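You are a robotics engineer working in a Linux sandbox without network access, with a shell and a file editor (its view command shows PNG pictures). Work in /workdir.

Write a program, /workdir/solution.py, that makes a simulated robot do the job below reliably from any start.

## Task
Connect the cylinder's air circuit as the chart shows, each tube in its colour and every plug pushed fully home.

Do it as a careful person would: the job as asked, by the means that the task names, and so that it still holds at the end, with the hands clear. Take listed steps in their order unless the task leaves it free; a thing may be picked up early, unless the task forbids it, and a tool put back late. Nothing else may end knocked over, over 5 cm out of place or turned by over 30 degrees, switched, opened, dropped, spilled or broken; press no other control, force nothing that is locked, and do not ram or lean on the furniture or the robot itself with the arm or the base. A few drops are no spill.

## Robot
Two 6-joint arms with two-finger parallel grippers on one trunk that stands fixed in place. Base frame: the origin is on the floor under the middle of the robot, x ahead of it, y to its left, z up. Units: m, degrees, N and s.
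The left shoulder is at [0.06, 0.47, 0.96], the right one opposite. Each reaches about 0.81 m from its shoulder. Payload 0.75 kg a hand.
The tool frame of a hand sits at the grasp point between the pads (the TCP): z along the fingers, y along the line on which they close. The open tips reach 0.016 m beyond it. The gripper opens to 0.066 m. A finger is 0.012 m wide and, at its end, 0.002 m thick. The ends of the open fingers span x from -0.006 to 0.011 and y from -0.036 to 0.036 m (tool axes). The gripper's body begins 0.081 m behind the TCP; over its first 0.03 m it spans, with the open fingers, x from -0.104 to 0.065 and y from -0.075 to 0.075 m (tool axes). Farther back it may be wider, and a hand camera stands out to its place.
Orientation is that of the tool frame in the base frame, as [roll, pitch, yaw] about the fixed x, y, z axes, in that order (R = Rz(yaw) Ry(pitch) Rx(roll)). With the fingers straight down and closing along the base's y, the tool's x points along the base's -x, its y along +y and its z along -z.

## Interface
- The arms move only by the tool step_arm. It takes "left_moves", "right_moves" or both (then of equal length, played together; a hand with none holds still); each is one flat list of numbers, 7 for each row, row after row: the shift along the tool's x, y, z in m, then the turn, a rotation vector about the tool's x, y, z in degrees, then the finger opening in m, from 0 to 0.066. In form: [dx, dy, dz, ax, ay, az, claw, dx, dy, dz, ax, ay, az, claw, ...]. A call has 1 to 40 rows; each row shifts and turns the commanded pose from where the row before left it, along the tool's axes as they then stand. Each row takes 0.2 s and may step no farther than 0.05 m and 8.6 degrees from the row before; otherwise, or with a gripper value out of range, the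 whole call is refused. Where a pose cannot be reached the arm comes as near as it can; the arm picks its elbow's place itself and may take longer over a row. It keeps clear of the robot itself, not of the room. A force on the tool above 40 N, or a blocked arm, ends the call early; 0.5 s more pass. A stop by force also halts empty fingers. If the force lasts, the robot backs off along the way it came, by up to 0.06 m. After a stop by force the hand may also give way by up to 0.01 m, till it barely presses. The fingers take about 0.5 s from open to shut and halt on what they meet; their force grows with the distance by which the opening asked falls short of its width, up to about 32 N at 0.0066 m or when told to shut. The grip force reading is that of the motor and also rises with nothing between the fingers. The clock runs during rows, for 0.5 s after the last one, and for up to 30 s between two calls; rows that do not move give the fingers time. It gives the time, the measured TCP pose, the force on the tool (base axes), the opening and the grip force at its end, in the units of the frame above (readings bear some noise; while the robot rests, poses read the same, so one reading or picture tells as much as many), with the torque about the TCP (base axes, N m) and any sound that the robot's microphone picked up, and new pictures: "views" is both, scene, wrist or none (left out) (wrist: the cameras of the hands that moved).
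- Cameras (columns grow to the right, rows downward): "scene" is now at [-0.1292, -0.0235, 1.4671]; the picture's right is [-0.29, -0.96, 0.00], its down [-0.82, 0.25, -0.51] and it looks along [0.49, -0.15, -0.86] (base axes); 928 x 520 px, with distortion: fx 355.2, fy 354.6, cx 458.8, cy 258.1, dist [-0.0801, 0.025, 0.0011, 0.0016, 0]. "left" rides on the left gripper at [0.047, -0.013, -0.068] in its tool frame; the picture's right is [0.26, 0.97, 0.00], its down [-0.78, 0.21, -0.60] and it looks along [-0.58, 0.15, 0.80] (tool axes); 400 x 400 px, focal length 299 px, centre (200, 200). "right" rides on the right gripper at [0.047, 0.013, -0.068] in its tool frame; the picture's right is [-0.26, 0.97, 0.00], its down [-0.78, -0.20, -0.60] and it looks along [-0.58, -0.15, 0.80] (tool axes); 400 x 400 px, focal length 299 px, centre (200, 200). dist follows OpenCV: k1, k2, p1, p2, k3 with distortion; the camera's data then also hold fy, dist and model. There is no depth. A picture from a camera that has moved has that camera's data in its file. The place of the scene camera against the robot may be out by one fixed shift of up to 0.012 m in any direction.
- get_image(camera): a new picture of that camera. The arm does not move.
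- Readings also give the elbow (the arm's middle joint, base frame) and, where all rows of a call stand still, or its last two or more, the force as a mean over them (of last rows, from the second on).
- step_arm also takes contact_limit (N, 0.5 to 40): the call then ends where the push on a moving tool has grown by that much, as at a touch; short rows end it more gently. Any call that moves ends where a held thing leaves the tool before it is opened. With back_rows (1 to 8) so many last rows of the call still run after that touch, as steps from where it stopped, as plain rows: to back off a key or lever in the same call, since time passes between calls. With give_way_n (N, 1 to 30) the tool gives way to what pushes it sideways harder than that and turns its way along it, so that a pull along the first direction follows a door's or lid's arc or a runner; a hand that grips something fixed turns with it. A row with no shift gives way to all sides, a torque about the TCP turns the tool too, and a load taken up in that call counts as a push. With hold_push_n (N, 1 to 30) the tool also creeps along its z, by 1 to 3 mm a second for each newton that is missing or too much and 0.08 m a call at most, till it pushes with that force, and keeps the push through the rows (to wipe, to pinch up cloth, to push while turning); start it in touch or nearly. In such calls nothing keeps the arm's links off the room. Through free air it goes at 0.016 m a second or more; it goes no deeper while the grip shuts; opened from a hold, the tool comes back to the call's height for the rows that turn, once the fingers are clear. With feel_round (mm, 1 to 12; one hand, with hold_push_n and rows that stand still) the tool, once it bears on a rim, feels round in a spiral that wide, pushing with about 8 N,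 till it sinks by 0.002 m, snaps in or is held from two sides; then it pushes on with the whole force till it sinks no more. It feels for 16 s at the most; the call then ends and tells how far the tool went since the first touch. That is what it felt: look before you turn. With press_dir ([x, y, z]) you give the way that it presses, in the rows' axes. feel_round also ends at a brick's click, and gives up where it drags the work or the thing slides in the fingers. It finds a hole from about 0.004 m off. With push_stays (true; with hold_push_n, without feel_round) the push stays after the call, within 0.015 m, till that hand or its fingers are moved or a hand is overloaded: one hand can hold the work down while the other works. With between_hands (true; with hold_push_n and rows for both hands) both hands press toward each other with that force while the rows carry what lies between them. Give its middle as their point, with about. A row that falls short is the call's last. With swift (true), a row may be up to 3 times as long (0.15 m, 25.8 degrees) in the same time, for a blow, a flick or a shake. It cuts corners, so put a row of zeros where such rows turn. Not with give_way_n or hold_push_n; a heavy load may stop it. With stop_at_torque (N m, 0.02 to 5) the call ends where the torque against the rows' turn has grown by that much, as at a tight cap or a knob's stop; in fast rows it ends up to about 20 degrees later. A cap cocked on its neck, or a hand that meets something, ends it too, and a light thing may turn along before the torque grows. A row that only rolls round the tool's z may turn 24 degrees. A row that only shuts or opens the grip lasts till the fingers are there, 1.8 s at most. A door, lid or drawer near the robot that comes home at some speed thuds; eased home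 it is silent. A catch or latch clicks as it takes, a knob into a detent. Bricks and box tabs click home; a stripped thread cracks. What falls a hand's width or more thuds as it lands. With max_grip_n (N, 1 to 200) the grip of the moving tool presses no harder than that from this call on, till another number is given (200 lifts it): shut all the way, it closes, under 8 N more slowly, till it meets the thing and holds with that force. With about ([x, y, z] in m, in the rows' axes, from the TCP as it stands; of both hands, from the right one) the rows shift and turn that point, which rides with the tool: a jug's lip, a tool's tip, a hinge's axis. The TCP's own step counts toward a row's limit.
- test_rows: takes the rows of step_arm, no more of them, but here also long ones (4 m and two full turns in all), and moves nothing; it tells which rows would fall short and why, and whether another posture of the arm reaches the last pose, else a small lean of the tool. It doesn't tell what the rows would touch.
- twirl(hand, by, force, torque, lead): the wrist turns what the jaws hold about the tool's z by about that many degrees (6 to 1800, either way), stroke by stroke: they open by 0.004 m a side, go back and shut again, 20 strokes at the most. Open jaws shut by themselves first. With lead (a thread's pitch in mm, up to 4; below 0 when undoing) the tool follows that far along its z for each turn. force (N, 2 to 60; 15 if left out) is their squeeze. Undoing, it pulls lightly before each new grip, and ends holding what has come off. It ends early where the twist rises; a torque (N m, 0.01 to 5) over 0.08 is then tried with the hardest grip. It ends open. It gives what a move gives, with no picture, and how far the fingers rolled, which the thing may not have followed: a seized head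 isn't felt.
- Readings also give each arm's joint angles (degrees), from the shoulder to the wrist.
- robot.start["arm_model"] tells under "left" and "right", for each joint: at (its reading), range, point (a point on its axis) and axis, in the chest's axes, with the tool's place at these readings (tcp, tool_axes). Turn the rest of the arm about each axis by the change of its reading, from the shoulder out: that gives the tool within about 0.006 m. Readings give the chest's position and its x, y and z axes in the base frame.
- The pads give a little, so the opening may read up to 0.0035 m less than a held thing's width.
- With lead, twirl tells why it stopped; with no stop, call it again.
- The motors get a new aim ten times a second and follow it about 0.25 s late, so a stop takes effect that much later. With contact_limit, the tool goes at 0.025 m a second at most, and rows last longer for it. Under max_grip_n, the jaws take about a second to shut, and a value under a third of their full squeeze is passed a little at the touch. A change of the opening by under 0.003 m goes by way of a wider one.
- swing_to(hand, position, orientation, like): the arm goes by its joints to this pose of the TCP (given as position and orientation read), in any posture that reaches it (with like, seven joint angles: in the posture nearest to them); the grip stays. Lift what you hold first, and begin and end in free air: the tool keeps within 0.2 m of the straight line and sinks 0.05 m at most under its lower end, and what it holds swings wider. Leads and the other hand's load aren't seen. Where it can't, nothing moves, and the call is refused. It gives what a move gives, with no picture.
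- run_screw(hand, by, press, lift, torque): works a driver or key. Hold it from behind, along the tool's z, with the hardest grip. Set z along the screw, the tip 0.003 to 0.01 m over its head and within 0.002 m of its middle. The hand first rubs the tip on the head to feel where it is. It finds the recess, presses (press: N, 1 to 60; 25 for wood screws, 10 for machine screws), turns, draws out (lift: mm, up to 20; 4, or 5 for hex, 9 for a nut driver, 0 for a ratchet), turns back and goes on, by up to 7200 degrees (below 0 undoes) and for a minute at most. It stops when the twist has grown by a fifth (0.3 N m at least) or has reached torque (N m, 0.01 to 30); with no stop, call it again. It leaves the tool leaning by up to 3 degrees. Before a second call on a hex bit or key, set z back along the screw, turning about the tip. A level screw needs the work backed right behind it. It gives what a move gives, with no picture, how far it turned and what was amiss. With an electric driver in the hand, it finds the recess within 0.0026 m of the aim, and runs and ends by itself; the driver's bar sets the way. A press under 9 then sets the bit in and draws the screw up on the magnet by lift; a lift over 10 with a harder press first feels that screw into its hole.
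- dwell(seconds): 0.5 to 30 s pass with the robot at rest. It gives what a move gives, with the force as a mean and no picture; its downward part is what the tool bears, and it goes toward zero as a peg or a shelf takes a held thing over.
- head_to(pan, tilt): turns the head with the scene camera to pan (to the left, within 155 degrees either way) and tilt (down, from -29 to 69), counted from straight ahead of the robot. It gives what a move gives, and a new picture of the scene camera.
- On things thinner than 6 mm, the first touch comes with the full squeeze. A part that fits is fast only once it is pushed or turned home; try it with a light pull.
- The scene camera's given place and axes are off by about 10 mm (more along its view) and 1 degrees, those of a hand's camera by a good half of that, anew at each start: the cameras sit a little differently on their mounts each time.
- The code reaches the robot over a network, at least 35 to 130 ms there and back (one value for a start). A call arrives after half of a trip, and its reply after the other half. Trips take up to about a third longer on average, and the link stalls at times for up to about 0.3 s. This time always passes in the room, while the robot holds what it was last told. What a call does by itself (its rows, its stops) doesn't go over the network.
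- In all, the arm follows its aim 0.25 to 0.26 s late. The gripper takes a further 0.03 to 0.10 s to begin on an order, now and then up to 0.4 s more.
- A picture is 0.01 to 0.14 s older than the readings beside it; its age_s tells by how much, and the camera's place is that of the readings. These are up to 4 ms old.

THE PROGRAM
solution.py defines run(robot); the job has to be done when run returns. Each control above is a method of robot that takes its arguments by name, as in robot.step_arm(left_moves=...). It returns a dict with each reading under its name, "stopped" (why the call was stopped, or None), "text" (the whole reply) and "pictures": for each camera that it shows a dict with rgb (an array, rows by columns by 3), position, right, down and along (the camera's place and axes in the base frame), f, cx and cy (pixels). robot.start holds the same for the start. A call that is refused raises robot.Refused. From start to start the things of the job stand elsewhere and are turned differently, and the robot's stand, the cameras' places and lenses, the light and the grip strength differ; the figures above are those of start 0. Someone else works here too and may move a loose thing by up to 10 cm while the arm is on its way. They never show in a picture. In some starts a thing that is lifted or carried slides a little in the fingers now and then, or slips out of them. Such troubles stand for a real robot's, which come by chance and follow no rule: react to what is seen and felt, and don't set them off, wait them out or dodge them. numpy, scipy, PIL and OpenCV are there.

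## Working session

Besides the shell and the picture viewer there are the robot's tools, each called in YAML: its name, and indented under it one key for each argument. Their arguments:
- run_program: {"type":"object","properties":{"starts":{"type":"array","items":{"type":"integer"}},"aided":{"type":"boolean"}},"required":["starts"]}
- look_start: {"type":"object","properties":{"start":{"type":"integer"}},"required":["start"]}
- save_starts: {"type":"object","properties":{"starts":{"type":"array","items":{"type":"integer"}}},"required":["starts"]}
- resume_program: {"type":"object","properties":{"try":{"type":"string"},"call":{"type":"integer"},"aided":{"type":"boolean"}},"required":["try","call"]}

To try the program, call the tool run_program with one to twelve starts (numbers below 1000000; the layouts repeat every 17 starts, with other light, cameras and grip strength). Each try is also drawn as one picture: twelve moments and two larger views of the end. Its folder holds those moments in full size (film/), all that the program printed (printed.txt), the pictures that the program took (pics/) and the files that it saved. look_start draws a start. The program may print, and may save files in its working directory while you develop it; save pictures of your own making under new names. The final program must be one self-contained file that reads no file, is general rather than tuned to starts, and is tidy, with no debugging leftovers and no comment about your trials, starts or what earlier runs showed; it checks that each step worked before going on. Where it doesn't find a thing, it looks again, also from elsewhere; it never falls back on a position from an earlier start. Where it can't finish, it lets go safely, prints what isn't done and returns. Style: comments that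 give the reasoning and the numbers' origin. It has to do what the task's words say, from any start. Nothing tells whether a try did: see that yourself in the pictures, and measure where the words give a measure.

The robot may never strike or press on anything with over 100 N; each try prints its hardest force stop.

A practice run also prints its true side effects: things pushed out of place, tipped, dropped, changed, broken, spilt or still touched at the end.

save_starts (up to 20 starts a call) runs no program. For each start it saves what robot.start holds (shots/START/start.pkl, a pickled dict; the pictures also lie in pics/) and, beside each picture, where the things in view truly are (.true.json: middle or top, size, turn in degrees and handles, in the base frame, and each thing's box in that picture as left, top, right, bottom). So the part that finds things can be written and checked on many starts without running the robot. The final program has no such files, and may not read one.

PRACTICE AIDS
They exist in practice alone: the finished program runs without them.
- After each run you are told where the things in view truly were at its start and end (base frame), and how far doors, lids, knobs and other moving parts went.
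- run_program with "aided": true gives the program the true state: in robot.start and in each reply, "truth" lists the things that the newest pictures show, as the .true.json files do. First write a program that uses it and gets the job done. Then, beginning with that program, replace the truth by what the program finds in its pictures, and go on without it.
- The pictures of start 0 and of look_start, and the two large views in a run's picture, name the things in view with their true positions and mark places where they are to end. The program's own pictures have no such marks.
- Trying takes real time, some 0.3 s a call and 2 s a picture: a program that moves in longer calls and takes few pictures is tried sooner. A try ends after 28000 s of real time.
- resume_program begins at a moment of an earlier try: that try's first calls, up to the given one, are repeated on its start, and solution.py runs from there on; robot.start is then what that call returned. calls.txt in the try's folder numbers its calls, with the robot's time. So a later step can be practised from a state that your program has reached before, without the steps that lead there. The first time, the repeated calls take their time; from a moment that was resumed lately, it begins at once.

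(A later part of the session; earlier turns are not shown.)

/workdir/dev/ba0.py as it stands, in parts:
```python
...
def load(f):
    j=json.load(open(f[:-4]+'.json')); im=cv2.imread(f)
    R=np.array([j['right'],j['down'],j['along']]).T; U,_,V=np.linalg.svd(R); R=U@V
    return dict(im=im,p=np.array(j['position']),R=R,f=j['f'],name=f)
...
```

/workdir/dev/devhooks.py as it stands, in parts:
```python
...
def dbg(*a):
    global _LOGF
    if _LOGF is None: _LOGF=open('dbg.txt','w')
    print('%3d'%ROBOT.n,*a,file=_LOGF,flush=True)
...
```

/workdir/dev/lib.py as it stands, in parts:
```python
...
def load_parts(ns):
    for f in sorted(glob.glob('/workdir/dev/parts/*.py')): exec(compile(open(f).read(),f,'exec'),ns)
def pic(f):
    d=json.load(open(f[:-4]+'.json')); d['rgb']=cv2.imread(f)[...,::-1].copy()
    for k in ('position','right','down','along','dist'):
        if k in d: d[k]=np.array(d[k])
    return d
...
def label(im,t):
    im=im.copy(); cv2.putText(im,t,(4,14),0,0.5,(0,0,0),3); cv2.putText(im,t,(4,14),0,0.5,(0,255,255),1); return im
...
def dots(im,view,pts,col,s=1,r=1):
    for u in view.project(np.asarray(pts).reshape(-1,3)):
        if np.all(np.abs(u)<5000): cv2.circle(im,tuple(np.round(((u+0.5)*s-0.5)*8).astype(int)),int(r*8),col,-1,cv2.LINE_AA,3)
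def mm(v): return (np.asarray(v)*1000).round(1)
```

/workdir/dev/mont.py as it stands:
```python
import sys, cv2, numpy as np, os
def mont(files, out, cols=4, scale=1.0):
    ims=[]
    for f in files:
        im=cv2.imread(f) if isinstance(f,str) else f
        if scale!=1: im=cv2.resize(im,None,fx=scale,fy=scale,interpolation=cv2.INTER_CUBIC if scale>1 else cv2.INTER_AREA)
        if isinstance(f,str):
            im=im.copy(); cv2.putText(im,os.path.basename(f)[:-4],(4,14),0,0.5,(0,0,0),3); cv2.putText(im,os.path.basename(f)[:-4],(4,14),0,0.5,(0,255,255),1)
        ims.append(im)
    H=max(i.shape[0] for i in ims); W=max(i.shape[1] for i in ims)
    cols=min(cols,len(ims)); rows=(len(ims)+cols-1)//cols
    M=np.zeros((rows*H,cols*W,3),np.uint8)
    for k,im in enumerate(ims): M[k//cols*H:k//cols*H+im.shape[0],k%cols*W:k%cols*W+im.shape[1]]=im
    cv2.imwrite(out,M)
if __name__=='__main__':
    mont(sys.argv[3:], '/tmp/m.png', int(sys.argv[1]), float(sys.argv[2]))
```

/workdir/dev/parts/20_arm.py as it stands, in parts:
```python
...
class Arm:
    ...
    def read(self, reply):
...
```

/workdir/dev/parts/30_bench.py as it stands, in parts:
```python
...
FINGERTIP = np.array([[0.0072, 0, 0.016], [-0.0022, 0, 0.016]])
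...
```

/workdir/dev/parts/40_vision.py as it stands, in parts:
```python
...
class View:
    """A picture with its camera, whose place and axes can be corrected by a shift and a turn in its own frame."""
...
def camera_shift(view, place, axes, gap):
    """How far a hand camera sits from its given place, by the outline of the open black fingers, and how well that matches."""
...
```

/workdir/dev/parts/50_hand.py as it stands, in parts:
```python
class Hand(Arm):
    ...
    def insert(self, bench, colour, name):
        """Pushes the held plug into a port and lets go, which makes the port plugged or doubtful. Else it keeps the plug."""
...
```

run_program:
  starts: [0,3,13,15,16]

```text
start 0: the program ran to its end; ended at 862 s after 456 calls; force stops 0; side effects: none; picture: runs/022_start0/film.png
truly, at the start (base frame, m): blue air tube middle [0.377, 0.332, 0.743]; blue tube plug middle [0.369, 0.221, 0.746], turned 9.0 degrees; blue tube plug middle [0.421, 0.229, 0.746], turned 9.0 degrees; blue air tube middle [0.67, -0.38, 0.743]; blue tube plug middle [0.611, -0.284, 0.746], turned 18.0 degrees; blue tube plug middle [0.66, -0.268, 0.746], turned 18.0 degrees; yellow air tube middle [0.446, -0.365, 0.743]; yellow tube plug middle [0.44, -0.253, 0.746], turned -10.0 degrees; yellow tube plug middle [0.491, -0.263, 0.746], turned -10.0 degrees; red air tube middle [0.687, 0.343, 0.743]; red tube plug middle [0.65, 0.238, 0.746], turned -6.0 degrees; red tube plug middle [0.701, 0.232, 0.746], turned -6.0 degrees; red air tube middle [0.535, 0.359, 0.743]; red tube plug middle [0.503, 0.252, 0.746], turned -4.0 degrees; red tube plug middle [0.555, 0.249, 0.746], turned -4.0 degrees; hand wheel middle [0.46, 0.885, 0.747], turned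 -90.0 degrees
truly, at the end (base frame, m): blue air tube middle [0.523, 0.117, 0.799]; blue tube plug middle [0.531, 0.07, 0.799], turned 168.0 degrees; blue tube plug middle [0.446, 0.09, 0.799], turned -134.0 degrees; blue air tube middle [0.485, -0.078, 0.832]; blue tube plug middle [0.455, -0.138, 0.799], turned 57.0 degrees; blue tube plug middle [0.446, 0.04, 0.799], turned 37.0 degrees; yellow air tube middle [0.557, -0.051, 0.829]; yellow tube plug middle [0.531, 0.028, 0.799], turned 120.0 degrees; yellow tube plug middle [0.481, -0.074, 0.799], turned 59.0 degrees; red air tube middle [0.583, -0.08, 0.82]; red tube plug middle [0.621, -0.005, 0.799], turned -148.0 degrees; red tube plug middle [0.507, -0.116, 0.799], turned 112.0 degrees; red air tube middle [0.565, -0.131, 0.801]; red tube plug middle [0.507, -0.162, 0.8], turned -77.0 degrees; red tube plug middle [0.621, -0.125, 0.799], turned 52.0 degrees

start 3: the program ran to its end; ended at 1502 s after 797 calls; force stops 0; side effects: none; picture: runs/022_start3/film.png
truly, at the start (base frame, m): blue air tube middle [0.389, 0.521, 0.744]; blue tube plug middle [0.353, 0.415, 0.746], turned -5.0 degrees; blue tube plug middle [0.405, 0.41, 0.746], turned -5.0 degrees; blue air tube middle [0.609, -0.223, 0.743]; blue tube plug middle [0.548, -0.128, 0.746], turned 20.0 degrees; blue tube plug middle [0.597, -0.111, 0.746], turned 20.0 degrees; yellow air tube middle [0.438, -0.229, 0.743]; yellow tube plug middle [0.362, -0.147, 0.746], turned 29.0 degrees; yellow tube plug middle [0.407, -0.121, 0.746], turned 29.0 degrees; red air tube middle [0.601, 0.501, 0.743]; red tube plug middle [0.551, 0.4, 0.746], turned -13.0 degrees; red tube plug middle [0.602, 0.388, 0.746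], turned -13.0 degrees; red air tube middle [0.406, 0.452, 0.743]; red tube plug middle [0.373, 0.344, 0.746], turned -4.0 degrees; red tube plug middle [0.425, 0.341, 0.746], turned -4.0 degrees; circuit chart middle [0.758, 0.162, 0.873], turned -85.0 degrees
truly, at the end (base frame, m): blue air tube middle [0.487, 0.253, 0.803]; blue tube plug middle [0.396, 0.24, 0.799], turned 112.0 degrees; blue tube plug middle [0.481, 0.22, 0.799], turned 140.0 degrees; blue air tube middle [0.608, -0.221, 0.743]; blue tube plug middle [0.543, -0.128, 0.746], turned 23.0 degrees; blue tube plug middle [0.595, -0.11, 0.746], turned 19.0 degrees; yellow air tube middle [0.44, -0.226, 0.743]; yellow tube plug middle [0.374, -0.137, 0.747], turned 29.0 degrees; yellow tube plug middle [0.404, -0.123, 0.746], turned 31.0 degrees; red air tube middle [0.525, 0.124, 0.801]; red tube plug middle [0.457, 0.034, 0.799], turned 147.0 degrees; red tube plug middle [0.571, 0.145, 0.799], turned 169.0 degrees; red air tube middle [0.501, -0.05, 0.774]; red tube plug middle [0.571, 0.025, 0.8], turned 152.0 degrees; red tube plug middle [0.373, -0.182, 0.747], turned 118.0 degrees
Not done: the red tube between R and M2.
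Not done: the yellow tube between M14 and P2.
Not done: the blue tube between M1 and B.

start 13: the program ran to its end; ended at 804 s after 413 calls; force stops 0; side effects: none; picture: runs/022_start13/film.png
truly, at the start (base frame, m): blue air tube middle [0.397, 0.308, 0.743]; blue tube plug middle [0.377, 0.199, 0.746], turned 2.0 degrees; blue tube plug middle [0.428, 0.201, 0.746], turned 5.0 degrees; blue air tube middle [0.594, -0.437, 0.743]; blue tube plug middle [0.609, -0.326, 0.746], turned -21.0 degrees; blue tube plug middle [0.658, -0.345, 0.746], turned -21.0 degrees; yellow air tube middle [0.404, -0.419, 0.743]; yellow tube plug middle [0.413, -0.308, 0.746], turned -18.0 degrees; yellow tube plug middle [0.463, -0.324, 0.746], turned -18.0 degrees; red air tube middle [0.563, 0.292, 0.743]; red tube plug middle [0.602, 0.187, 0.746], turned 34.0 degrees; red tube plug middle [0.645, 0.216, 0.746], turned 34.0 degrees; red air tube middle [0.476, 0.253, 0.743]; red tube plug middle [0.485, 0.141, 0.746], turned 16.0 degrees; red tube plug middle [0.534, 0.158, 0.746], turned 19.0 degrees
truly, at the end (base frame, m): blue air tube middle [0.518, 0.066, 0.796]; blue tube plug middle [0.531, 0.02, 0.799], turned 166.0 degrees; blue tube plug middle [0.446, 0.041, 0.799], turned -156.0 degrees; blue air tube middle [0.498, -0.098, 0.835]; blue tube plug middle [0.455, -0.188, 0.8], turned 75.0 degrees; blue tube plug middle [0.446, -0.01, 0.799], turned 42.0 degrees; yellow air tube middle [0.519, -0.1, 0.8]; yellow tube plug middle [0.481, -0.124, 0.799], turned 87.0 degrees; yellow tube plug middle [0.531, -0.021, 0.799], turned 22.0 degrees; red air tube middle [0.565, -0.114, 0.797]; red tube plug middle [0.621, -0.055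, 0.799], turned -67.0 degrees; red tube plug middle [0.507, -0.166, 0.799], turned 41.0 degrees; red air tube middle [0.597, -0.222, 0.81]; red tube plug middle [0.621, -0.175, 0.799], turned 71.0 degrees; red tube plug middle [0.507, -0.212, 0.799], turned 78.0 degrees

start 15: the program ran to its end; ended at 46 s after 23 calls; force stops 0; side effects: none; picture: runs/022_start15/film.png
truly, at the start (base frame, m): blue air tube middle [0.339, 0.264, 0.743]; blue tube plug middle [0.28, 0.169, 0.746], turned -19.0 degrees; blue tube plug middle [0.329, 0.152, 0.746], turned -19.0 degrees; blue air tube middle [0.592, -0.423, 0.743]; blue tube plug middle [0.525, -0.333, 0.746], turned 23.0 degrees; blue tube plug middle [0.573, -0.313, 0.746], turned 23.0 degrees; yellow air tube middle [0.385, -0.431, 0.743]; yellow tube plug middle [0.328, -0.334, 0.746], turned 17.0 degrees; yellow tube plug middle [0.378, -0.319, 0.746], turned 17.0 degrees; red air tube middle [0.511, 0.304, 0.743]; red tube plug middle [0.49, 0.194, 0.746], turned 3.0 degrees; red tube plug middle [0.542, 0.196, 0.746], turned 3.0 degrees; red air tube middle [0.421, 0.3, 0.743]; red tube plug middle [0.387, 0.194, 0.746], turned -5.0 degrees; red tube plug middle [0.439, 0.189, 0.746], turned -5.0 degrees; circuit chart middle [0.694, 0.007, 0.873], turned -84.0 degrees
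truly, at the end (base frame, m): blue air tube middle [0.339, 0.264, 0.743]; blue tube plug middle [0.28, 0.169, 0.746], turned -19.0 degrees; blue tube plug middle [0.329, 0.152, 0.746], turned -19.0 degrees; blue air tube middle [0.592, -0.423, 0.743]; blue tube plug middle [0.525, -0.333, 0.746], turned 23.0 degrees; blue tube plug middle [0.573, -0.313, 0.746], turned 23.0 degrees; yellow air tube middle [0.385, -0.431, 0.743]; yellow tube plug middle [0.328, -0.334, 0.746], turned 17.0 degrees; red air tube middle [0.511, 0.304, 0.743]; red tube plug middle [0.49, 0.194, 0.746], turned 3.0 degrees; red tube plug middle [0.542, 0.196, 0.746], turned 3.0 degrees; red air tube middle [0.421, 0.3, 0.743]; red tube plug middle [0.387, 0.194, 0.746], turned -5.0 degrees; red tube plug middle [0.439, 0.189, 0.746], turned -5.0 degrees
Not done: the board was not found, so no tube is connected.

start 16: the program ran to its end; ended at 1279 s after 646 calls; force stops 0; side effects: none; picture: runs/022_start16/film.png
truly, at the start (base frame, m): blue air tube middle [0.339, 0.461, 0.743]; blue tube plug middle [0.299, 0.357, 0.746], turned -8.0 degrees; blue tube plug middle [0.35, 0.35, 0.746], turned -8.0 degrees; blue air tube middle [0.521, -0.221, 0.743]; blue tube plug middle [0.505, -0.109, 0.746], turned -5.0 degrees; blue tube plug middle [0.557, -0.114, 0.746], turned -5.0 degrees; yellow air tube middle [0.41, -0.214, 0.743]; yellow tube plug middle [0.353, -0.117, 0.746], turned 17.0 degrees; yellow tube plug middle [0.403, -0.102, 0.746], turned 17.0 degrees; red air tube middle [0.534, 0.514, 0.743]; red tube plug middle [0.487, 0.412, 0.746], turned -12.0 degrees; red tube plug middle [0.538, 0.402, 0.746], turned -12.0 degrees; red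 air tube middle [0.412, 0.514, 0.743]; red tube plug middle [0.39, 0.404, 0.746], turned 2.0 degrees; red tube plug middle [0.442, 0.406, 0.746], turned 2.0 degrees; circuit chart middle [0.71, 0.207, 0.873], turned -83.0 degrees
truly, at the end (base frame, m): blue air tube middle [0.412, 0.27, 0.796]; blue tube plug middle [0.431, 0.22, 0.799], turned 172.0 degrees; blue tube plug middle [0.346, 0.24, 0.8], turned -130.0 degrees; blue air tube middle [0.334, 0.092, 0.801]; blue tube plug middle [0.346, 0.19, 0.799], turned 165.0 degrees; blue tube plug middle [0.355, 0.012, 0.799], turned 107.0 degrees; yellow air tube middle [0.466, -0.083, 0.76]; yellow tube plug middle [0.331, -0.078, 0.747], turned 38.0 degrees; yellow tube plug middle [0.465, 0.029, 0.769], turned 38.0 degrees; red air tube middle [0.482, 0.07, 0.814]; red tube plug middle [0.521, 0.145, 0.799], turned -170.0 degrees; red tube plug middle [0.407, 0.034, 0.799], turned 160.0 degrees; red air tube middle [0.488, -0.022, 0.803]; red tube plug middle [0.407, -0.012, 0.799], turned -6.0 degrees; red tube plug middle [0.521, 0.025, 0.8], turned 161.0 degrees
Not done: the yellow tube between M14 and P2.
```

```bash
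cd /workdir/runs; cat > ../dev/pushes.py <<'E'
import sys,re,glob
for d in sorted(sum((glob.glob('/workdir/runs/%s_start*'%a) for a in sys.argv[1:]),[])):
    cur=None
    def out():
        global cur
        if cur: print(d.split('/')[-1][4:],cur)
        cur=None
    held=port=''
    for l in open(d+'/dbg.txt'):
        w=l.replace('[',' ').replace(']',' ').split()
        if w[1]=='held': held='sl%s'%w[w.index('slant')+1]
        if w[1]=='port': port=w[2]
        if w[1]=='RECHECK': out(); cur='%s RECHECK %s'%(w[0],w[2])
        if w[1]=='settled': out(); cur='%s %s %s'%(w[0],port,held)
        if cur:
            if w[1]=='touch': cur+=' t%s'%w[4]
            if w[1]=='felt': cur+=' f(%.0f,%s)'%((float(w[2])**2+float(w[3])**2)**.5,w[4])
            if w[1]=='bear': cur+=' %s%s:%s'%(w[2],'~' if w[3]!='0' else '',w[6])
            if w[1]=='pull': cur+=' p%s:%s'%(w[2],w[3])
            if w[1]=='heard:': cur+=' '+w[2].upper()
            if w[1]=='!!': cur+=' STOP'
            if w[1]=='MOVE': out()
    out()
E
python3 ../dev/pushes.py 022; cat 022_start15/dbg.txt
```

```text
start0 67 R sl60 t-1.8 f(3,-2.3) p3:4.5 p6:27.5
start0 85 R sl54 t-2.2 f(6,-10.2) 6~:0. 9~:-3. SNAP 12~:-4.3
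start0 121 M2 sl83 t0.5 f(6,-6.4) 6~:-0.6 9~:-2. SNAP 12~:-5.6
start0 205 C sl54 t-2.4 f(2,-7.7) 6~:-0.5 SNAP 9~:-5.2
start0 234 M4 sl60 t0.5 f(1,-6.1) 6~:-2.1 SNAP 9~:-6.4
start0 268 M14 sl57 t-2.1 f(3,-10.4) 6:0.2 9:0.1 SNAP 12:-2.5
start0 302 P2 sl57 t-0.3 f(7,-8.9) p3:14.1
start0 315 P2 sl43 t-2.4 f(1,-9.4) 6~:-0.6 SNAP 9~:-3.9
start0 346 P1 sl51 t-1.9 f(1,-9.9) 6:0. SNAP 9:-3.1
start0 377 A sl56 t-0.8 f(2,-11.2) 6~:-0.9 SNAP 9~:-2.3
start0 412 M1 sl61 t-0.3 f(0,-8.3) 6~:-0.8 9~:-1.7 SNAP 12~:-5.2
start0 446 B sl56 t-2.7 f(2,-10.9) 6:-0.2 SNAP 9:-3.5
start13 68 R sl58 t-1.7 f(1,-10.8) 6~:-2.3 SNAP 9~:-4.3
start13 98 M2 sl66 t-1.9 SNAP f(5,-14.4)
start13 166 M4 sl61 t-3.6 f(2,-10.1) 6~:-0.2 9~:-1.8 SNAP 12~:-3.9
start13 201 C sl66 t-0.6 f(4,-8.8) 6~:-0.6 SNAP 9~:-4.5
start13 238 M14 sl57 t-1.9 f(3,-12.7) SNAP 6:-1.3
start13 265 P2 sl63 t-3.1 f(3,-7.8) 6~:-0.3 9~:-1.3 12~:-1.9 15~:-4.2 SNAP 18~:-5.8
start13 301 P1 sl56 t-1.7 f(4,-11.1) 6~:0.4 SNAP 9~:-3.3
start13 331 A sl55 t-1.6 f(1,-10.3) 6:0.1 SNAP 9:-3.5
start13 367 M1 sl53 t-1. f(2,-7.8) 6~:-0.4 9~:-1.6 12~:-2.6 SNAP 15~:-5.1
start13 400 B sl58 t-0.3 f(5,-8.7) 6:0. 9:-0.7 12:-1.2 15:-2.1 SNAP 18:-5.8
start16 50 R sl57 t-0.3 f(4,-7.1) 6~:-1.5 SNAP 9~:-4.8
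start16 114 M2 sl68 t-1.5 f(3,-10.5) 6:0. 9:-1.2 SNAP 12:-2.8
start16 152 C sl54 t-0.7 f(6,-8.1) 6~:-0.5 9~:-2.7 SNAP 12~:-5.2
start16 181 M4 sl57 t-2.1 SNAP f(3,-12.7)
start16 252 P2 sl55 t-0.5 f(2,-17.7) 6~:-19.4 9~:-19.4 12~:-19.5 15~:-19.3 18~:-19.3 21~:-19.3 24~:-19.3 p3:1.0 p6:6.4 p9:46.5
start16 267 RECHECK P2
start16 449 P1 sl57 t-1.4 f(1,-10.5) 6:-0.1 SNAP 9:-2.5
start16 475 A sl53 t-4. f(4,-11.) SNAP 6~:-0.6
start16 589 B sl56 t-1.1 f(8,-12.9) p3:0.1 p6:0.4 p9:0.7 p12:1.4
start16 601 B sl60 t0.1 f(3,-6.2) 6~:-0.4 9~:-1.4 12~:-2.5 SNAP 15~:-6.
start16 635 M1 sl57 t-0.4 f(3,-7.8) 6:-0.1 9:-1.4 SNAP 12:-5.4
start3 47 R sl55 t-0.7 f(4,-7.8) 6~:-1.4 9~:-2.7 SNAP 12~:-5.9
start3 249 C sl56 t1.7 f(5,-8.2) 6~:-1.4 9~:-3.2 SNAP 12~:-6.2
start3 286 M4 sl57 t0.3 f(7,-11.4) 6:0. 9:-1.8 SNAP 12:-4.3
start3 543 P1 sl55 t-1.8 f(6,-8.5) 6~:-0.7 9~:-4.1 SNAP 12~:-6.1
start3 571 A sl55 t-3.4 f(6,-15.) 6~:-0.2 9~:-0.3 12~:-0.5 15~:-0.9 18~:-1.1 21~:-1.4 24~:-1.5 p3:1.7 p6:2.3 p9:7.3 p12:21.0
start3 594 A sl60 t-2.5 f(4,-8.9) 6:-0.2 9:-0.7 12:-1.1 15:-2.3 SNAP 18:-6.2
  8 survey left shift [ 3.6  3.4 -1.9] 0.28 [22.9 -2.5  3.5] [-1.  -0.9 -1.1] 4
 11 survey left shift [ 3.6  3.4 -1.9] 0.28 [21.2 -3.   2.3] [-0.7 -0.4 -1.4] 5
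 17 survey right shift [-1.5  8.  10.4] 0.26 [21.2 13.   5.6] [ 2.8 -1.3 -3.6] 4
 20 survey right shift [-1.5  8.  10.4] 0.26 [23.4  9.2  4.1] [ 1.1 -1.2 -4.3] 4
 23 survey right shift [-1.5  8.  10.4] 0.26 [18.5 16.3  5.8] [ 3.8 -0.7 -2.8] 4
```

```bash
cd /workdir/runs; grep -vE "chart|bear|settled|touch|felt" 022_start3/dbg.txt | cut -c1-150 | sed -n 1,130p
```

```text
  8 survey left shift [  1.3   3.3 -18.8] 0.28 [6.3 3.2 4.1] [-2.9  0.1  2.5] 4
 11 survey left shift [  1.3   3.3 -18.8] 0.28 [2.9 3.  1.7] [-3.   1.1  1.7] 5
 17 survey right shift [-1.6 -2.1 -9.5] 0.19 [-0.3  0.3  4.8] [-0.8  0.  -1. ] 4
 20 survey right shift [ -0.2  -1.6 -13.9] 0.21 [-3.5 -3.5  6.6] [-0.9  0.7 -0.8] 5
 23 bench [0.424 0.07  0.791] scene error [-0.3 -0.3  0. ] [array([3.2, 3.3, 1.7]), array([-3.2, -3.3,  6.6])]
 24 scene red 0.0 (-55,275) -90; 0.0 (0,270) -90; 0.0 (176,317) -100; 0.0 (123,329) -109; 2.5 (-44,452) -170; 2.8 (-48,325) 80;
 24 MOVE red plug in left R 3.5 ('left', 55, 0, 0, False) [-55.3 275.6 -44.7] (array([ -97.5, -250.3]), -140)
 26   near 1.28 0.40 [ 9.2  5.6 -0.6] yaw -90->-91 pitch 6
 26   grasp ('left', 55, 0, 0, False)
 28   near 1.31 0.43 [-0.8  2.2 -2.8] yaw -91->-89 pitch 4
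 30   down [1.3 0.5 2.5] [-6.4  1.3 13.1]
 33   held 0.48 gap 0.0116 ahead 2.3 deep 3.7 y 0.6 slant 54 side -0
 38   held 0.52 gap 0.0114 ahead 2.4 deep 3.5 y 0.5 slant 54 side -1
 38   port R 0.43 [1.3 8.7 8.1] tip [-16.7  23.9  12.3] tilt [ 0.3 -1.1]
 40   held 0.50 gap 0.0114 ahead 2.4 deep 3.8 y 0.4 slant 56 side -1
 40   port R 0.43 [0.5 0.8 0.3] tip [-8.6 22.5  2.8] tilt [-2.3  1.2]
 42   held 0.53 gap 0.0114 ahead 2.5 deep 2.8 y 0.5 slant 55 side -1
 42   port R 0.53 [-0.5 -0.9  0.1] tip [2.5 1.  4.9] tilt [ 0.5 -0. ]
 52    heard: snap
 59 scene red 0.0 (-59,-253) -149; 6.0 (75,-94) 180; 7.4 (122,-99) -10; 8.1 (47,-112) 70;
 59 MOVE red plug in right M2 0.0 ('right', 55, 0, 0, False) [ -59.9 -253.9  -44.7] None
 61   near 1.23 0.43 [ 8.3  4.5 14.4] yaw -150->-141 pitch -4
 61   grasp ('right', 55, 0, 0, False)
 63   near 1.24 0.45 [-2.3  0.6  2.8] yaw -141->-143 pitch -3
 65   down [-0.4 -1.1 -0.1] [2.8 0.5 1.5]
 66   missed, gap 0.0
 72 scene red 4.0 (-60,-257) -141; 6.3 (70,-92) 180; 8.3 (44,-166) -100; 13.4 (37,-124) 80;
 72 MOVE red plug in right M2 4.0 ('right', 55, 0, 0, False) [ -60.  -257.7  -44.7] None
 74   near 1.17 0.40 [ 9.6  5.1 19.7] yaw -141->-139 pitch 1
 74   grasp ('right', 55, 0, 0, False)
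 76   near 1.21 0.42 [-0.5  1.1 -2.9] yaw -139->-139 pitch -2
 78   down [0.6 0.5 1. ] [0.9 0.6 1.3]
 79   missed, gap 0.0
 85 scene red 8.0 (-56,-261) -139; 5.9 (70,-92) 180; 17.4 (42,-120) 70; 12.4 (49,-153) 50;
 85 MOVE red plug in right M2 12.4 ('right', 55, 0, 0, False) [  49.2 -153.7  -44.7] None
 88   near 0.72 0.25 [-10.4   7.5  20.2] yaw 50->-99 pitch 62
 88   grasp None
 93 scene red 8.0 (-56,-261) -139; 5.8 (70,-92) 180; 16.9 (42,-120) 70; 12.3 (41,-170) -100;
 93 MOVE red lay down right M2 17.2 ('right', 105, 10, 0, False) [ 70.2 -92.6 -28.7] None
 95   near 0.74 0.21 [ 25.8   2.  -20.1] yaw 180->11 pitch -33
 99 scene red 8.0 (-56,-261) -139; 15.8 (70,-92) 180; 16.0 (42,-118) 70; 12.3 (41,-170) -100;
 99 MOVE red lay down right M2 17.6 ('right', 90, 0, 0, False) [ -56.9 -261.3  -44.7] None
101   near 1.27 0.40 [ 0.5  2.  10.5] yaw -139->-137 pitch -11
101   grasp ('right', 90, 0, 0, False)
103   near 1.21 0.44 [-3.1 -0.2  0.6] yaw -137->-141 pitch -10
105   down [-1.8 -1.6 -1.5] [-2.4 -2.   1.8]
106   missed, gap 0.0
112 scene red 8.0 (-60,-257) -136; 16.8 (70,-90) 180; 16.2 (42,-118) 70; 12.1 (48,-162) -98;
112 MOVE red plug in right M2 16.2 ('right', 55, 0, 0, False) [  42.1 -118.6  -28.7] None
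114   near 0.71 0.24 [  0.  -16.2 -15. ] yaw 70->-108 pitch 21
114   near 0.71 0.22 [ 24.9  15.1 -51.3] yaw 70->50 pitch -11
118 scene red 8.0 (-60,-257) -136; 16.9 (70,-90) 180; 26.7 (42,-118) 70; 12.5 (48,-162) -98;
118 MOVE red plug in right M2 8.7 ('right', 55, -10, 0, False) [ -60.  -257.7  -44.7] None
120   near 1.22 0.40 [ 9.9  3.8 15.5] yaw -137->-139 pitch -0
120   grasp ('right', 55, 0, 0, False)
122   near 1.21 0.44 [-1.5  1.5  1.1] yaw -139->-140 pitch -2
126   down [0.3 0.6 0.8] [-6.  -4.4  1.2]
127   missed, gap 0.0
133 scene red 8.0 (-60,-257) -138; 17.1 (70,-90) 180; 26.3 (42,-118) 70; 12.3 (48,-162) -98;
133 MOVE red lay down right M2 17.6 ('right', 90, 0, 0, False) [ -60.  -257.7  -44.7] None
135   near 1.26 0.40 [ 1.2  0.6 13.2] yaw -139->-138 pitch -8
135   grasp ('right', 90, 0, 0, False)
137   near 1.22 0.46 [-2.4  0.1 -1.2] yaw -138->-142 pitch -7
139   down [-0.4 -0.2 -0.5] [1.4 0.4 1.4]
140   missed, gap 0.0
146 scene red 12.0 (-61,-256) -138; 16.6 (67,-90) 180; 29.0 (42,-116) 70; 7.3 (122,-95) -10;
146 MOVE red plug in right M2 8.9 ('right', 55, 0, 8, False) [122.  -95.2 -12.7] None
148   near 0.72 0.17 [ 22.4  -1.1 -28.2] yaw -10->-1 pitch 12
148   near 0.67 0.20 [-29.8   7.1  -7.9] yaw -10->177 pitch 6
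152 scene red 8.0 (-61,-256) -138; 25.2 (42,-116) 70; 17.4 (67,-90) 180; 17.5 (122,-95) -10;
152 MOVE red plug in right M2 8.6 ('right', 52, 0, 0, False) [ -61.3 -256.8  -44.7] None
154   near 1.17 0.41 [ 9.6  7.3 18. ] yaw -138->-138 pitch -1
154   grasp ('right', 55, 0, 0, False)
156   near 1.22 0.42 [-1.8  0.3 -0.9] yaw -138->-138 pitch -2
161   down [ 0.7  0.6 -0.3] [2.3 1.3 1.9]
162   missed, gap 0.0
168 scene red 12.0 (-56,-263) -138; 28.6 (42,-114) 70; 17.3 (122,-95) -10; 17.6 (67,-90) 180;
168 MOVE red plug in right M2 18.9 ('right', 55, 0, 8, False) [122.  -95.1 -12.7] None
170   near 0.71 0.22 [  5.5   1.3 -32.4] yaw -10->-162 pitch 53
170   near 0.69 0.22 [-28.8   4.2  11.6] yaw -10->176 pitch 3
174 scene red 12.0 (-56,-263) -138; 28.8 (42,-114) 70; 17.2 (67,-90) 180; 27.5 (122,-95) -10;
174 MOVE red lay down right M2 21.6 ('right', 90, 0, 0, False) [ -56.9 -263.2  -44.7] None
176   near 1.26 0.41 [ 2.   3.  10.7] yaw -138->-137 pitch -11
176   grasp ('right', 90, 0, 0, False)
178   near 1.22 0.44 [-3.4 -0.   0.2] yaw -137->-141 pitch -6
181   down [-1.   0.4  0.7] [0.6 1.4 1.8]
182   missed, gap 0.0
188 scene red 16.0 (-56,-259) -137; 32.6 (35,-115) 80; 17.8 (70,-88) 180; 27.8 (122,-93) -10;
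188 MOVE red lay down right M2 29.1 ('right', 105, 10, 0, True) [ 70.3 -88.5 -28.7] None
190   near 0.72 0.22 [ 26.9   0.4 -14. ] yaw 180->176 pitch 3
190   near 0.66 0.16 [-14.3 -20.2 -16.9] yaw 180->-148 pitch -51
194 scene red 16.0 (-56,-259) -137; 33.0 (35,-115) 80; 27.1 (67,-88) 180; 27.3 (122,-93) -10;
194 MOVE red plug in right M2 16.0 ('right', 55, 0, 0, False) [ -56.8 -259.4  -44.7] None
196   near 1.18 0.39 [ 7.9  5.6 18.3] yaw -137->-134 pitch -2
196   grasp ('right', 55, -10, 0, False)
198   near 1.21 0.44 [-1.7  1.3  0.1] yaw -134->-137 pitch 3
202   down [ 0.5  0.  -1. ] [1.2 1.4 1.5]
203   missed, gap 0.0
209 scene red 16.0 (-59,-259) -134; 26.8 (122,-95) -10; 33.1 (35,-113) 80; 27.5 (75,-85) 170;
209 MOVE red lay down right M2 25.6 ('right', 90, 0, 0, False) [ -59.1 -259.   -44.7] None
211   near 1.27 0.40 [ 1.7  2.  10.2] yaw -134->-134 pitch -11
211   grasp ('right', 90, 0, 0, False)
213   near 1.25 0.46 [-3.7 -0.6  1.5] yaw -134->-137 pitch -7
215   down [-0.9 -0.6 -0.8] [0.5 1.3 2. ]
216   missed, gap 0.0
222 scene red 0.0 (-59,-259) -133; 0.0 (176,317) -100; 0.0 (125,329) -100; 16.9 (35,-113) 80; 27.3 (122,-93) -10; 27.6 (67,-88) 180;
222 MOVE red plug in left C 0.8 ('left', 55, 0, 0, False) [176.5 317.  -44.7] (array([ 86.2, 374.3]), 100)
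224   near 1.31 0.43 [6.  4.  3.1] yaw -100->-101 pitch 5
224   grasp ('left', 55, 0, 0, False)
226   near 1.30 0.43 [ 0.1  0.5 -1.5] yaw -101->-96 pitch 7
232   down [1.2 0.9 3.4] [8.7 2.2 8.2]
235   held 0.44 gap 0.0116 ahead 2.0 deep 4.6 y -0.1 slant 58 side -2
240   held 0.50 gap 0.0116 ahead 2.3 deep 1.6 y 0.5 slant 56 side -2
240   port C 0.47 [-0.5  2.6  1.8] tip [-18.4  24.9  12.9] tilt [-4.9  1.6]
242   held 0.44 gap 0.0116 ahead 2.1 deep 3.2 y 0.2 slant 58 side -2
242   port C 0.45 [ 2.   0.6 -0.4] tip [-10.8  19.8   9.9] tilt [-1.9  0.6]
244   held 0.48 gap 0.0116 ahead 2.2 deep 2.4 y 0.4 slant 56 side -1
244   port C 0.40 [-0.1 -0.3 -0.1] tip [-0.9  1.6  2.8] tilt [ 1.6 -1.2]
254    heard: snap
261 scene red 0.0 (73,395) 110; 4.0 (220,85) -160;
261 MOVE red plug in left M4 0.0 ('left', 55, 0, 0, False) [ 73.4 395.4 -44.7] None
263   near 1.18 0.49 [-3.5 -5.3 -6.1] yaw 110->112 pitch 4
263   grasp ('left', 55, 0, 0, False)
265   near 1.23 0.46 [-2.1  2.2 -0.3] yaw 112->115 pitch 2
268   down [-1.8  0.3 -0.2] [-3.8  1.5  1.7]
271   held 0.47 gap 0.0116 ahead 3.9 deep 6.6 y 0.6 slant 55 side 1
273   held 0.45 gap 0.0116 ahead 4.0 deep 6.6 y 0.4 slant 58 side 0
273   port M4 0.51 [-2.8 -2.6 -1. ] tip [-11.4  42.3  22.7] tilt [-5.1  6.6]
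275   held 0.53 gap 0.0116 ahead 3.9 deep 7.0 y 0.4 slant 58 side 0
275   port M4 0.29 [ 6.5 -1.1 -0.5] tip [-10.7  22.6   7.2] tilt [-0.9  0.3]
```

```bash
cd /workdir/runs; python3 ../dev/mont.py 4 0.85 022_start3/d011_survey.jpg 022_start3/d017_survey.jpg 022_start3/d020_survey.jpg 022_start3/d061_near.jpg 022_start3/d063_near.jpg 022_start3/d103_near.jpg 022_start15/d011_survey.jpg 022_start15/d017_survey.jpg 022_start15/d020_survey.jpg 022_start15/d023_survey.jpg 022_start16/d008_survey.jpg 022_start13/d008_survey.jpg; grep -h survey 022_start{0,13,16}/dbg.txt; ls 022_start3/pics | head -8; cat 022_start3/pics/$(ls 022_start3/pics | grep right.json | head -1)
```

```text
  8 survey left shift [-2.9  1.3 16.2] 0.24 [ -7.3 -15.5   1.7] [ 0.9 -1.8 -1.9] 6
 14 survey right shift [2.  6.1 2.6] 0.17 [-12.5 -13.7   4.8] [-2.2  0.1  0.8] 5
  8 survey left shift [-2.8 -1.7  4.1] 0.20 [ -2.9 -15.7   0.7] [ 1.5 -0.1 -1.3] 5
 14 survey right shift [ 4.5  2.8 -6.1] 0.19 [ -3.  -14.7   0.6] [-1.9 -0.9  2.8] 5
  8 survey left shift [-0.4 -6.1  1. ] 0.40 [-8.  -3.6  1.1] [ 2.6 -2.2 -3.4] 5
 14 survey right shift [-0.8  2.2 -0.5] 0.20 [-11.1  -6.2   4. ] [-0.8  1.3 -0.9] 4
 17 survey right shift [-0.5  2.4 -1.5] 0.20 [-12.7  -6.9   3.8] [-0.6  1.7 -0.7] 6
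000_left.json
000_left.png
000_right.json
000_right.png
000_scene.json
000_scene.png
006_scene.json
006_scene.png
{"position": [0.2424, 0.0188, 1.0706], "right": [0.2545, 0.9669, -0.0157], "down": [0.7786, -0.1953, 0.5964], "along": [0.5737, -0.1641, -0.8025], "f": 299.0, "cx": 200.0, "cy": 200.0, "age_s": 0.031}
```

View /tmp/m.png

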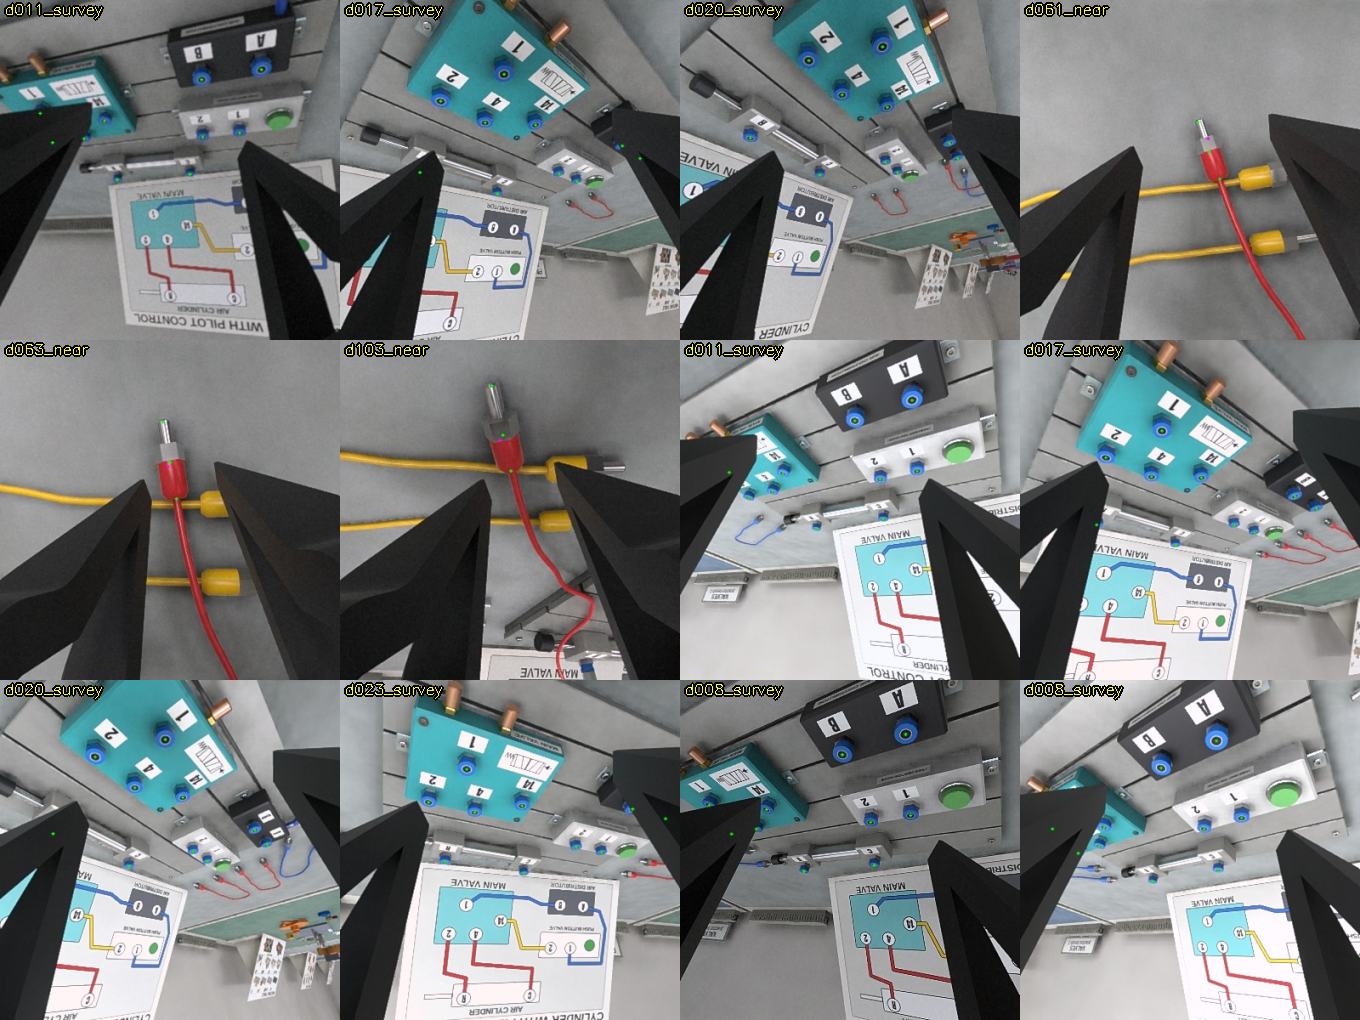

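```bash
cd /workdir/dev; cat > /tmp/c.py <<'E'
import sys; sys.path.insert(0,'/workdir/dev')
from lib import *
ns={}; load_parts(ns); globals().update({k:v for k,v in ns.items() if k not in ('mm',)})
run=sys.argv[1]; side=sys.argv[2]
L=pickle.load(open('/workdir/runs/%s/log.pkl'%run,'rb'))
fs=sorted(glob.glob('/workdir/runs/%s/pics/*_%s.png'%(run,side)))
print(len(fs),[os.path.basename(f)[:3] for f in fs[:14]])
R0={'left':(np.array([0.047,-0.013,-0.068]),np.array([[0.26,0.97,0],[-0.78,0.21,-0.6],[-0.58,0.15,0.8]]).T),'right':(np.array([0.047,0.013,-0.068]),np.array([[-0.26,0.97,0],[-0.78,-0.2,-0.6],[-0.58,-0.15,0.8]]).T)}
ims=[]; mount=None
for f in fs[1:int(sys.argv[3])+1]:
    n=int(os.path.basename(f).split('_')[0])
    r=[x[3] for x in L if x[0]<=n and side+'_position' in x[3]][-1]
    v=View(pic(f)); place=np.array(r[side+'_position']); axes=Rotation.from_euler('xyz',r[side+'_orientation'],degrees=True).as_matrix(); gap=r[side+'_finger_gap']
    if mount is None: mount=((v.place-place)@axes,axes.T@v.axes); print(mm(mount[0]))
    axes=v.axes@mount[1].T; place=v.place-axes@mount[0]
    if gap<0.02: continue
    s,m=camera_shift(v,place,axes,gap); print(n,gap,mm(s),round(m,2))
    im=cv2.resize(np.clip(v.rgb*1.5,0,255).astype(np.uint8)[...,::-1],None,fx=1,fy=1)
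    v.place=v.place+v.axes@s
    front,rear=FINGERTIP+[0,gap/2,0]
    o=np.array([front+[0.0024,0.0062,-0.011],front+[0,0.002,0],front,rear,rear+[-0.0027,0,-0.011]])
    dots(im,v,place+np.r_[o,o*[1,-1,1]]@axes.T,(0,255,0))
    ims.append(label(im,'%d %s %.2f'%(n,mm(s),m)))
ims=ims[:8]
while len(ims)%4: ims.append(ims[0]*0)
cv2.imwrite('/tmp/m.png',np.vstack([np.hstack(ims[i:i+4]) for i in range(0,len(ims),4)]))
E
python3 /tmp/c.py 022_start3 right 10
```

```text
82 ['000', '022', '026', '077', '080', '092', '095', '109', '117', '124', '126', '138', '145', '147']
[-190.4  358.2  183.6]
22 0.066 [-0.  0.  0.] 0.0
26 0.066 [-0.  0.  0.] 0.0
77 0.026 [-0.  0.  0.] 0.0
80 0.026 [-0.  0.  0.] 0.0
92 0.066 [-0.  0.  0.] 0.0
95 0.05 [-0.  0.  0.] 0.0
109 0.026 [-0.  0.  0.] 0.0
117 0.066 [-0.  0.  0.] 0.0
124 0.026 [-0.  0.  0.] 0.0
126 0.026 [-0.  0.  0.] 0.0
```

View /tmp/m.png

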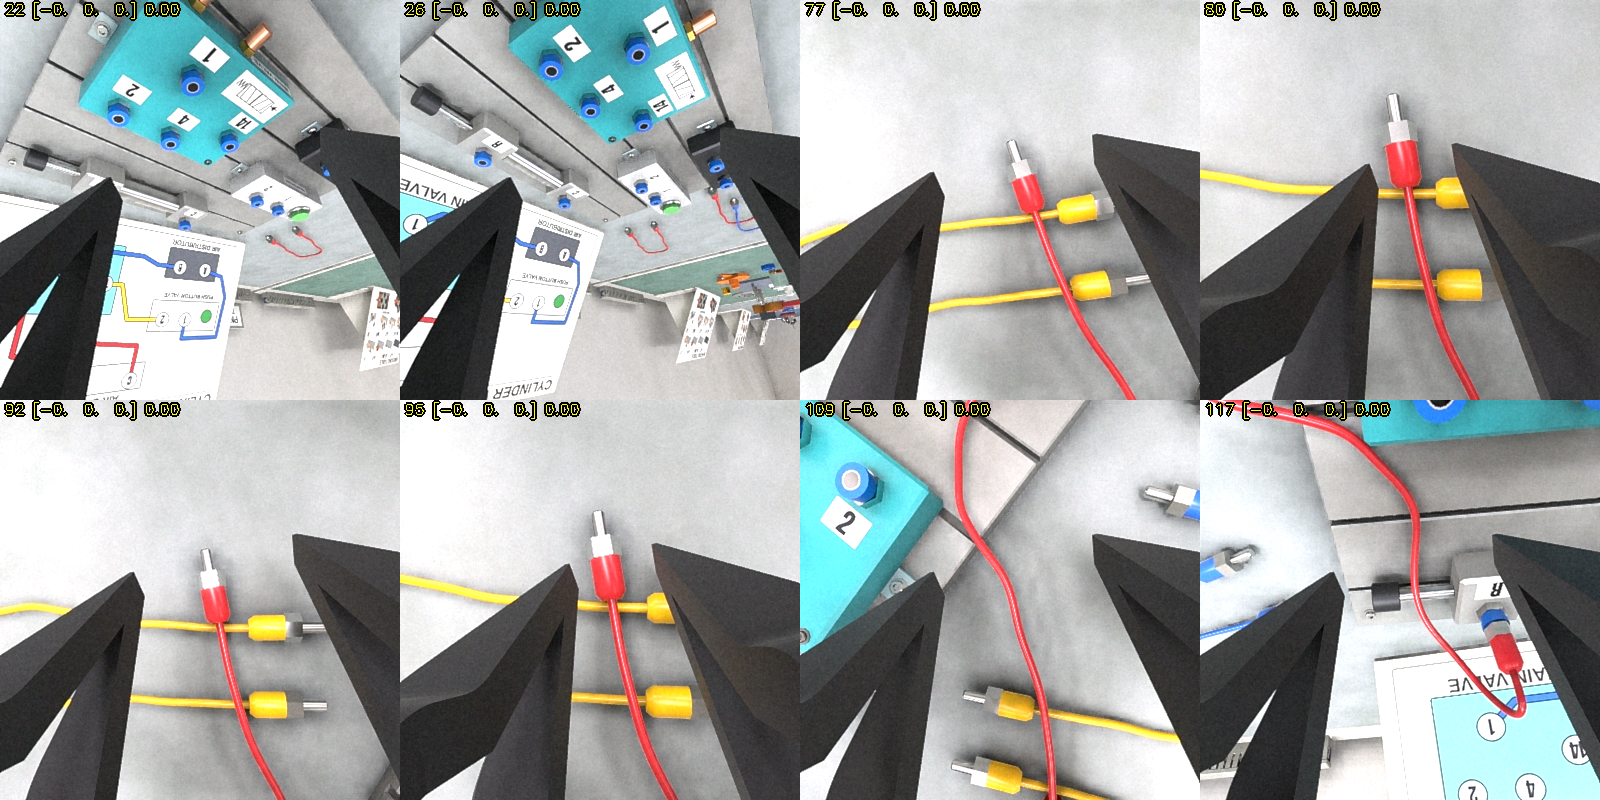

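```bash
cd /workdir/dev; cat >> lib.py <<'E'

def hand_shots(run,side):
    """(call, picture file, last reading) for each get_image of that hand"""
    L=pickle.load(open('/workdir/runs/%s/log.pkl'%run,'rb'))
    fs=sorted(glob.glob('/workdir/runs/%s/pics/*_%s.png'%(run,side)),key=lambda f:int(os.path.basename(f).split('_')[0]))[1:]
    out=[]; last=None
    for n,name,kw,r in L:
        if side+'_position' in r: last=r
        if name=='get_image' and kw['camera']==side: out.append((n,fs[len(out)],last))
    return out
E
python3 - <<'E'
s=open('/tmp/c.py').read()
s=s.replace("""for f in fs[1:int(sys.argv[3])+1]:
    n=int(os.path.basename(f).split('_')[0])
    r=[x[3] for x in L if x[0]<=n and side+'_position' in x[3]][-1]
""","for n,f,r in hand_shots(run,side)[:int(sys.argv[3])]:\n").replace("print(len(fs),[os.path.basename(f)[:3] for f in fs[:14]])","")
open('/tmp/c.py','w').write(s)
E
python3 /tmp/c.py 022_start3 right 10
```

```text
[ 46.6  12.9 -69.3]
17 0.066 [ -1.8  -3.1 -10.6] 0.19
20 0.066 [ -0.4  -2.6 -14.9] 0.21
61 0.05 [-5.2 -4.   1.7] 0.29
63 0.026 [-5.2 -3.9  1.4] 0.25
74 0.05 [-5.2 -4.   1.7] 0.29
76 0.026 [-5.2 -4.   1.6] 0.24
88 0.05 [-5.2 -3.9  1.5] 0.27
95 0.05 [-5.2 -3.9  1.4] 0.29
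101 0.05 [-5.1 -3.8  1.3] 0.3
103 0.026 [-5.2 -4.   1.6] 0.28
```

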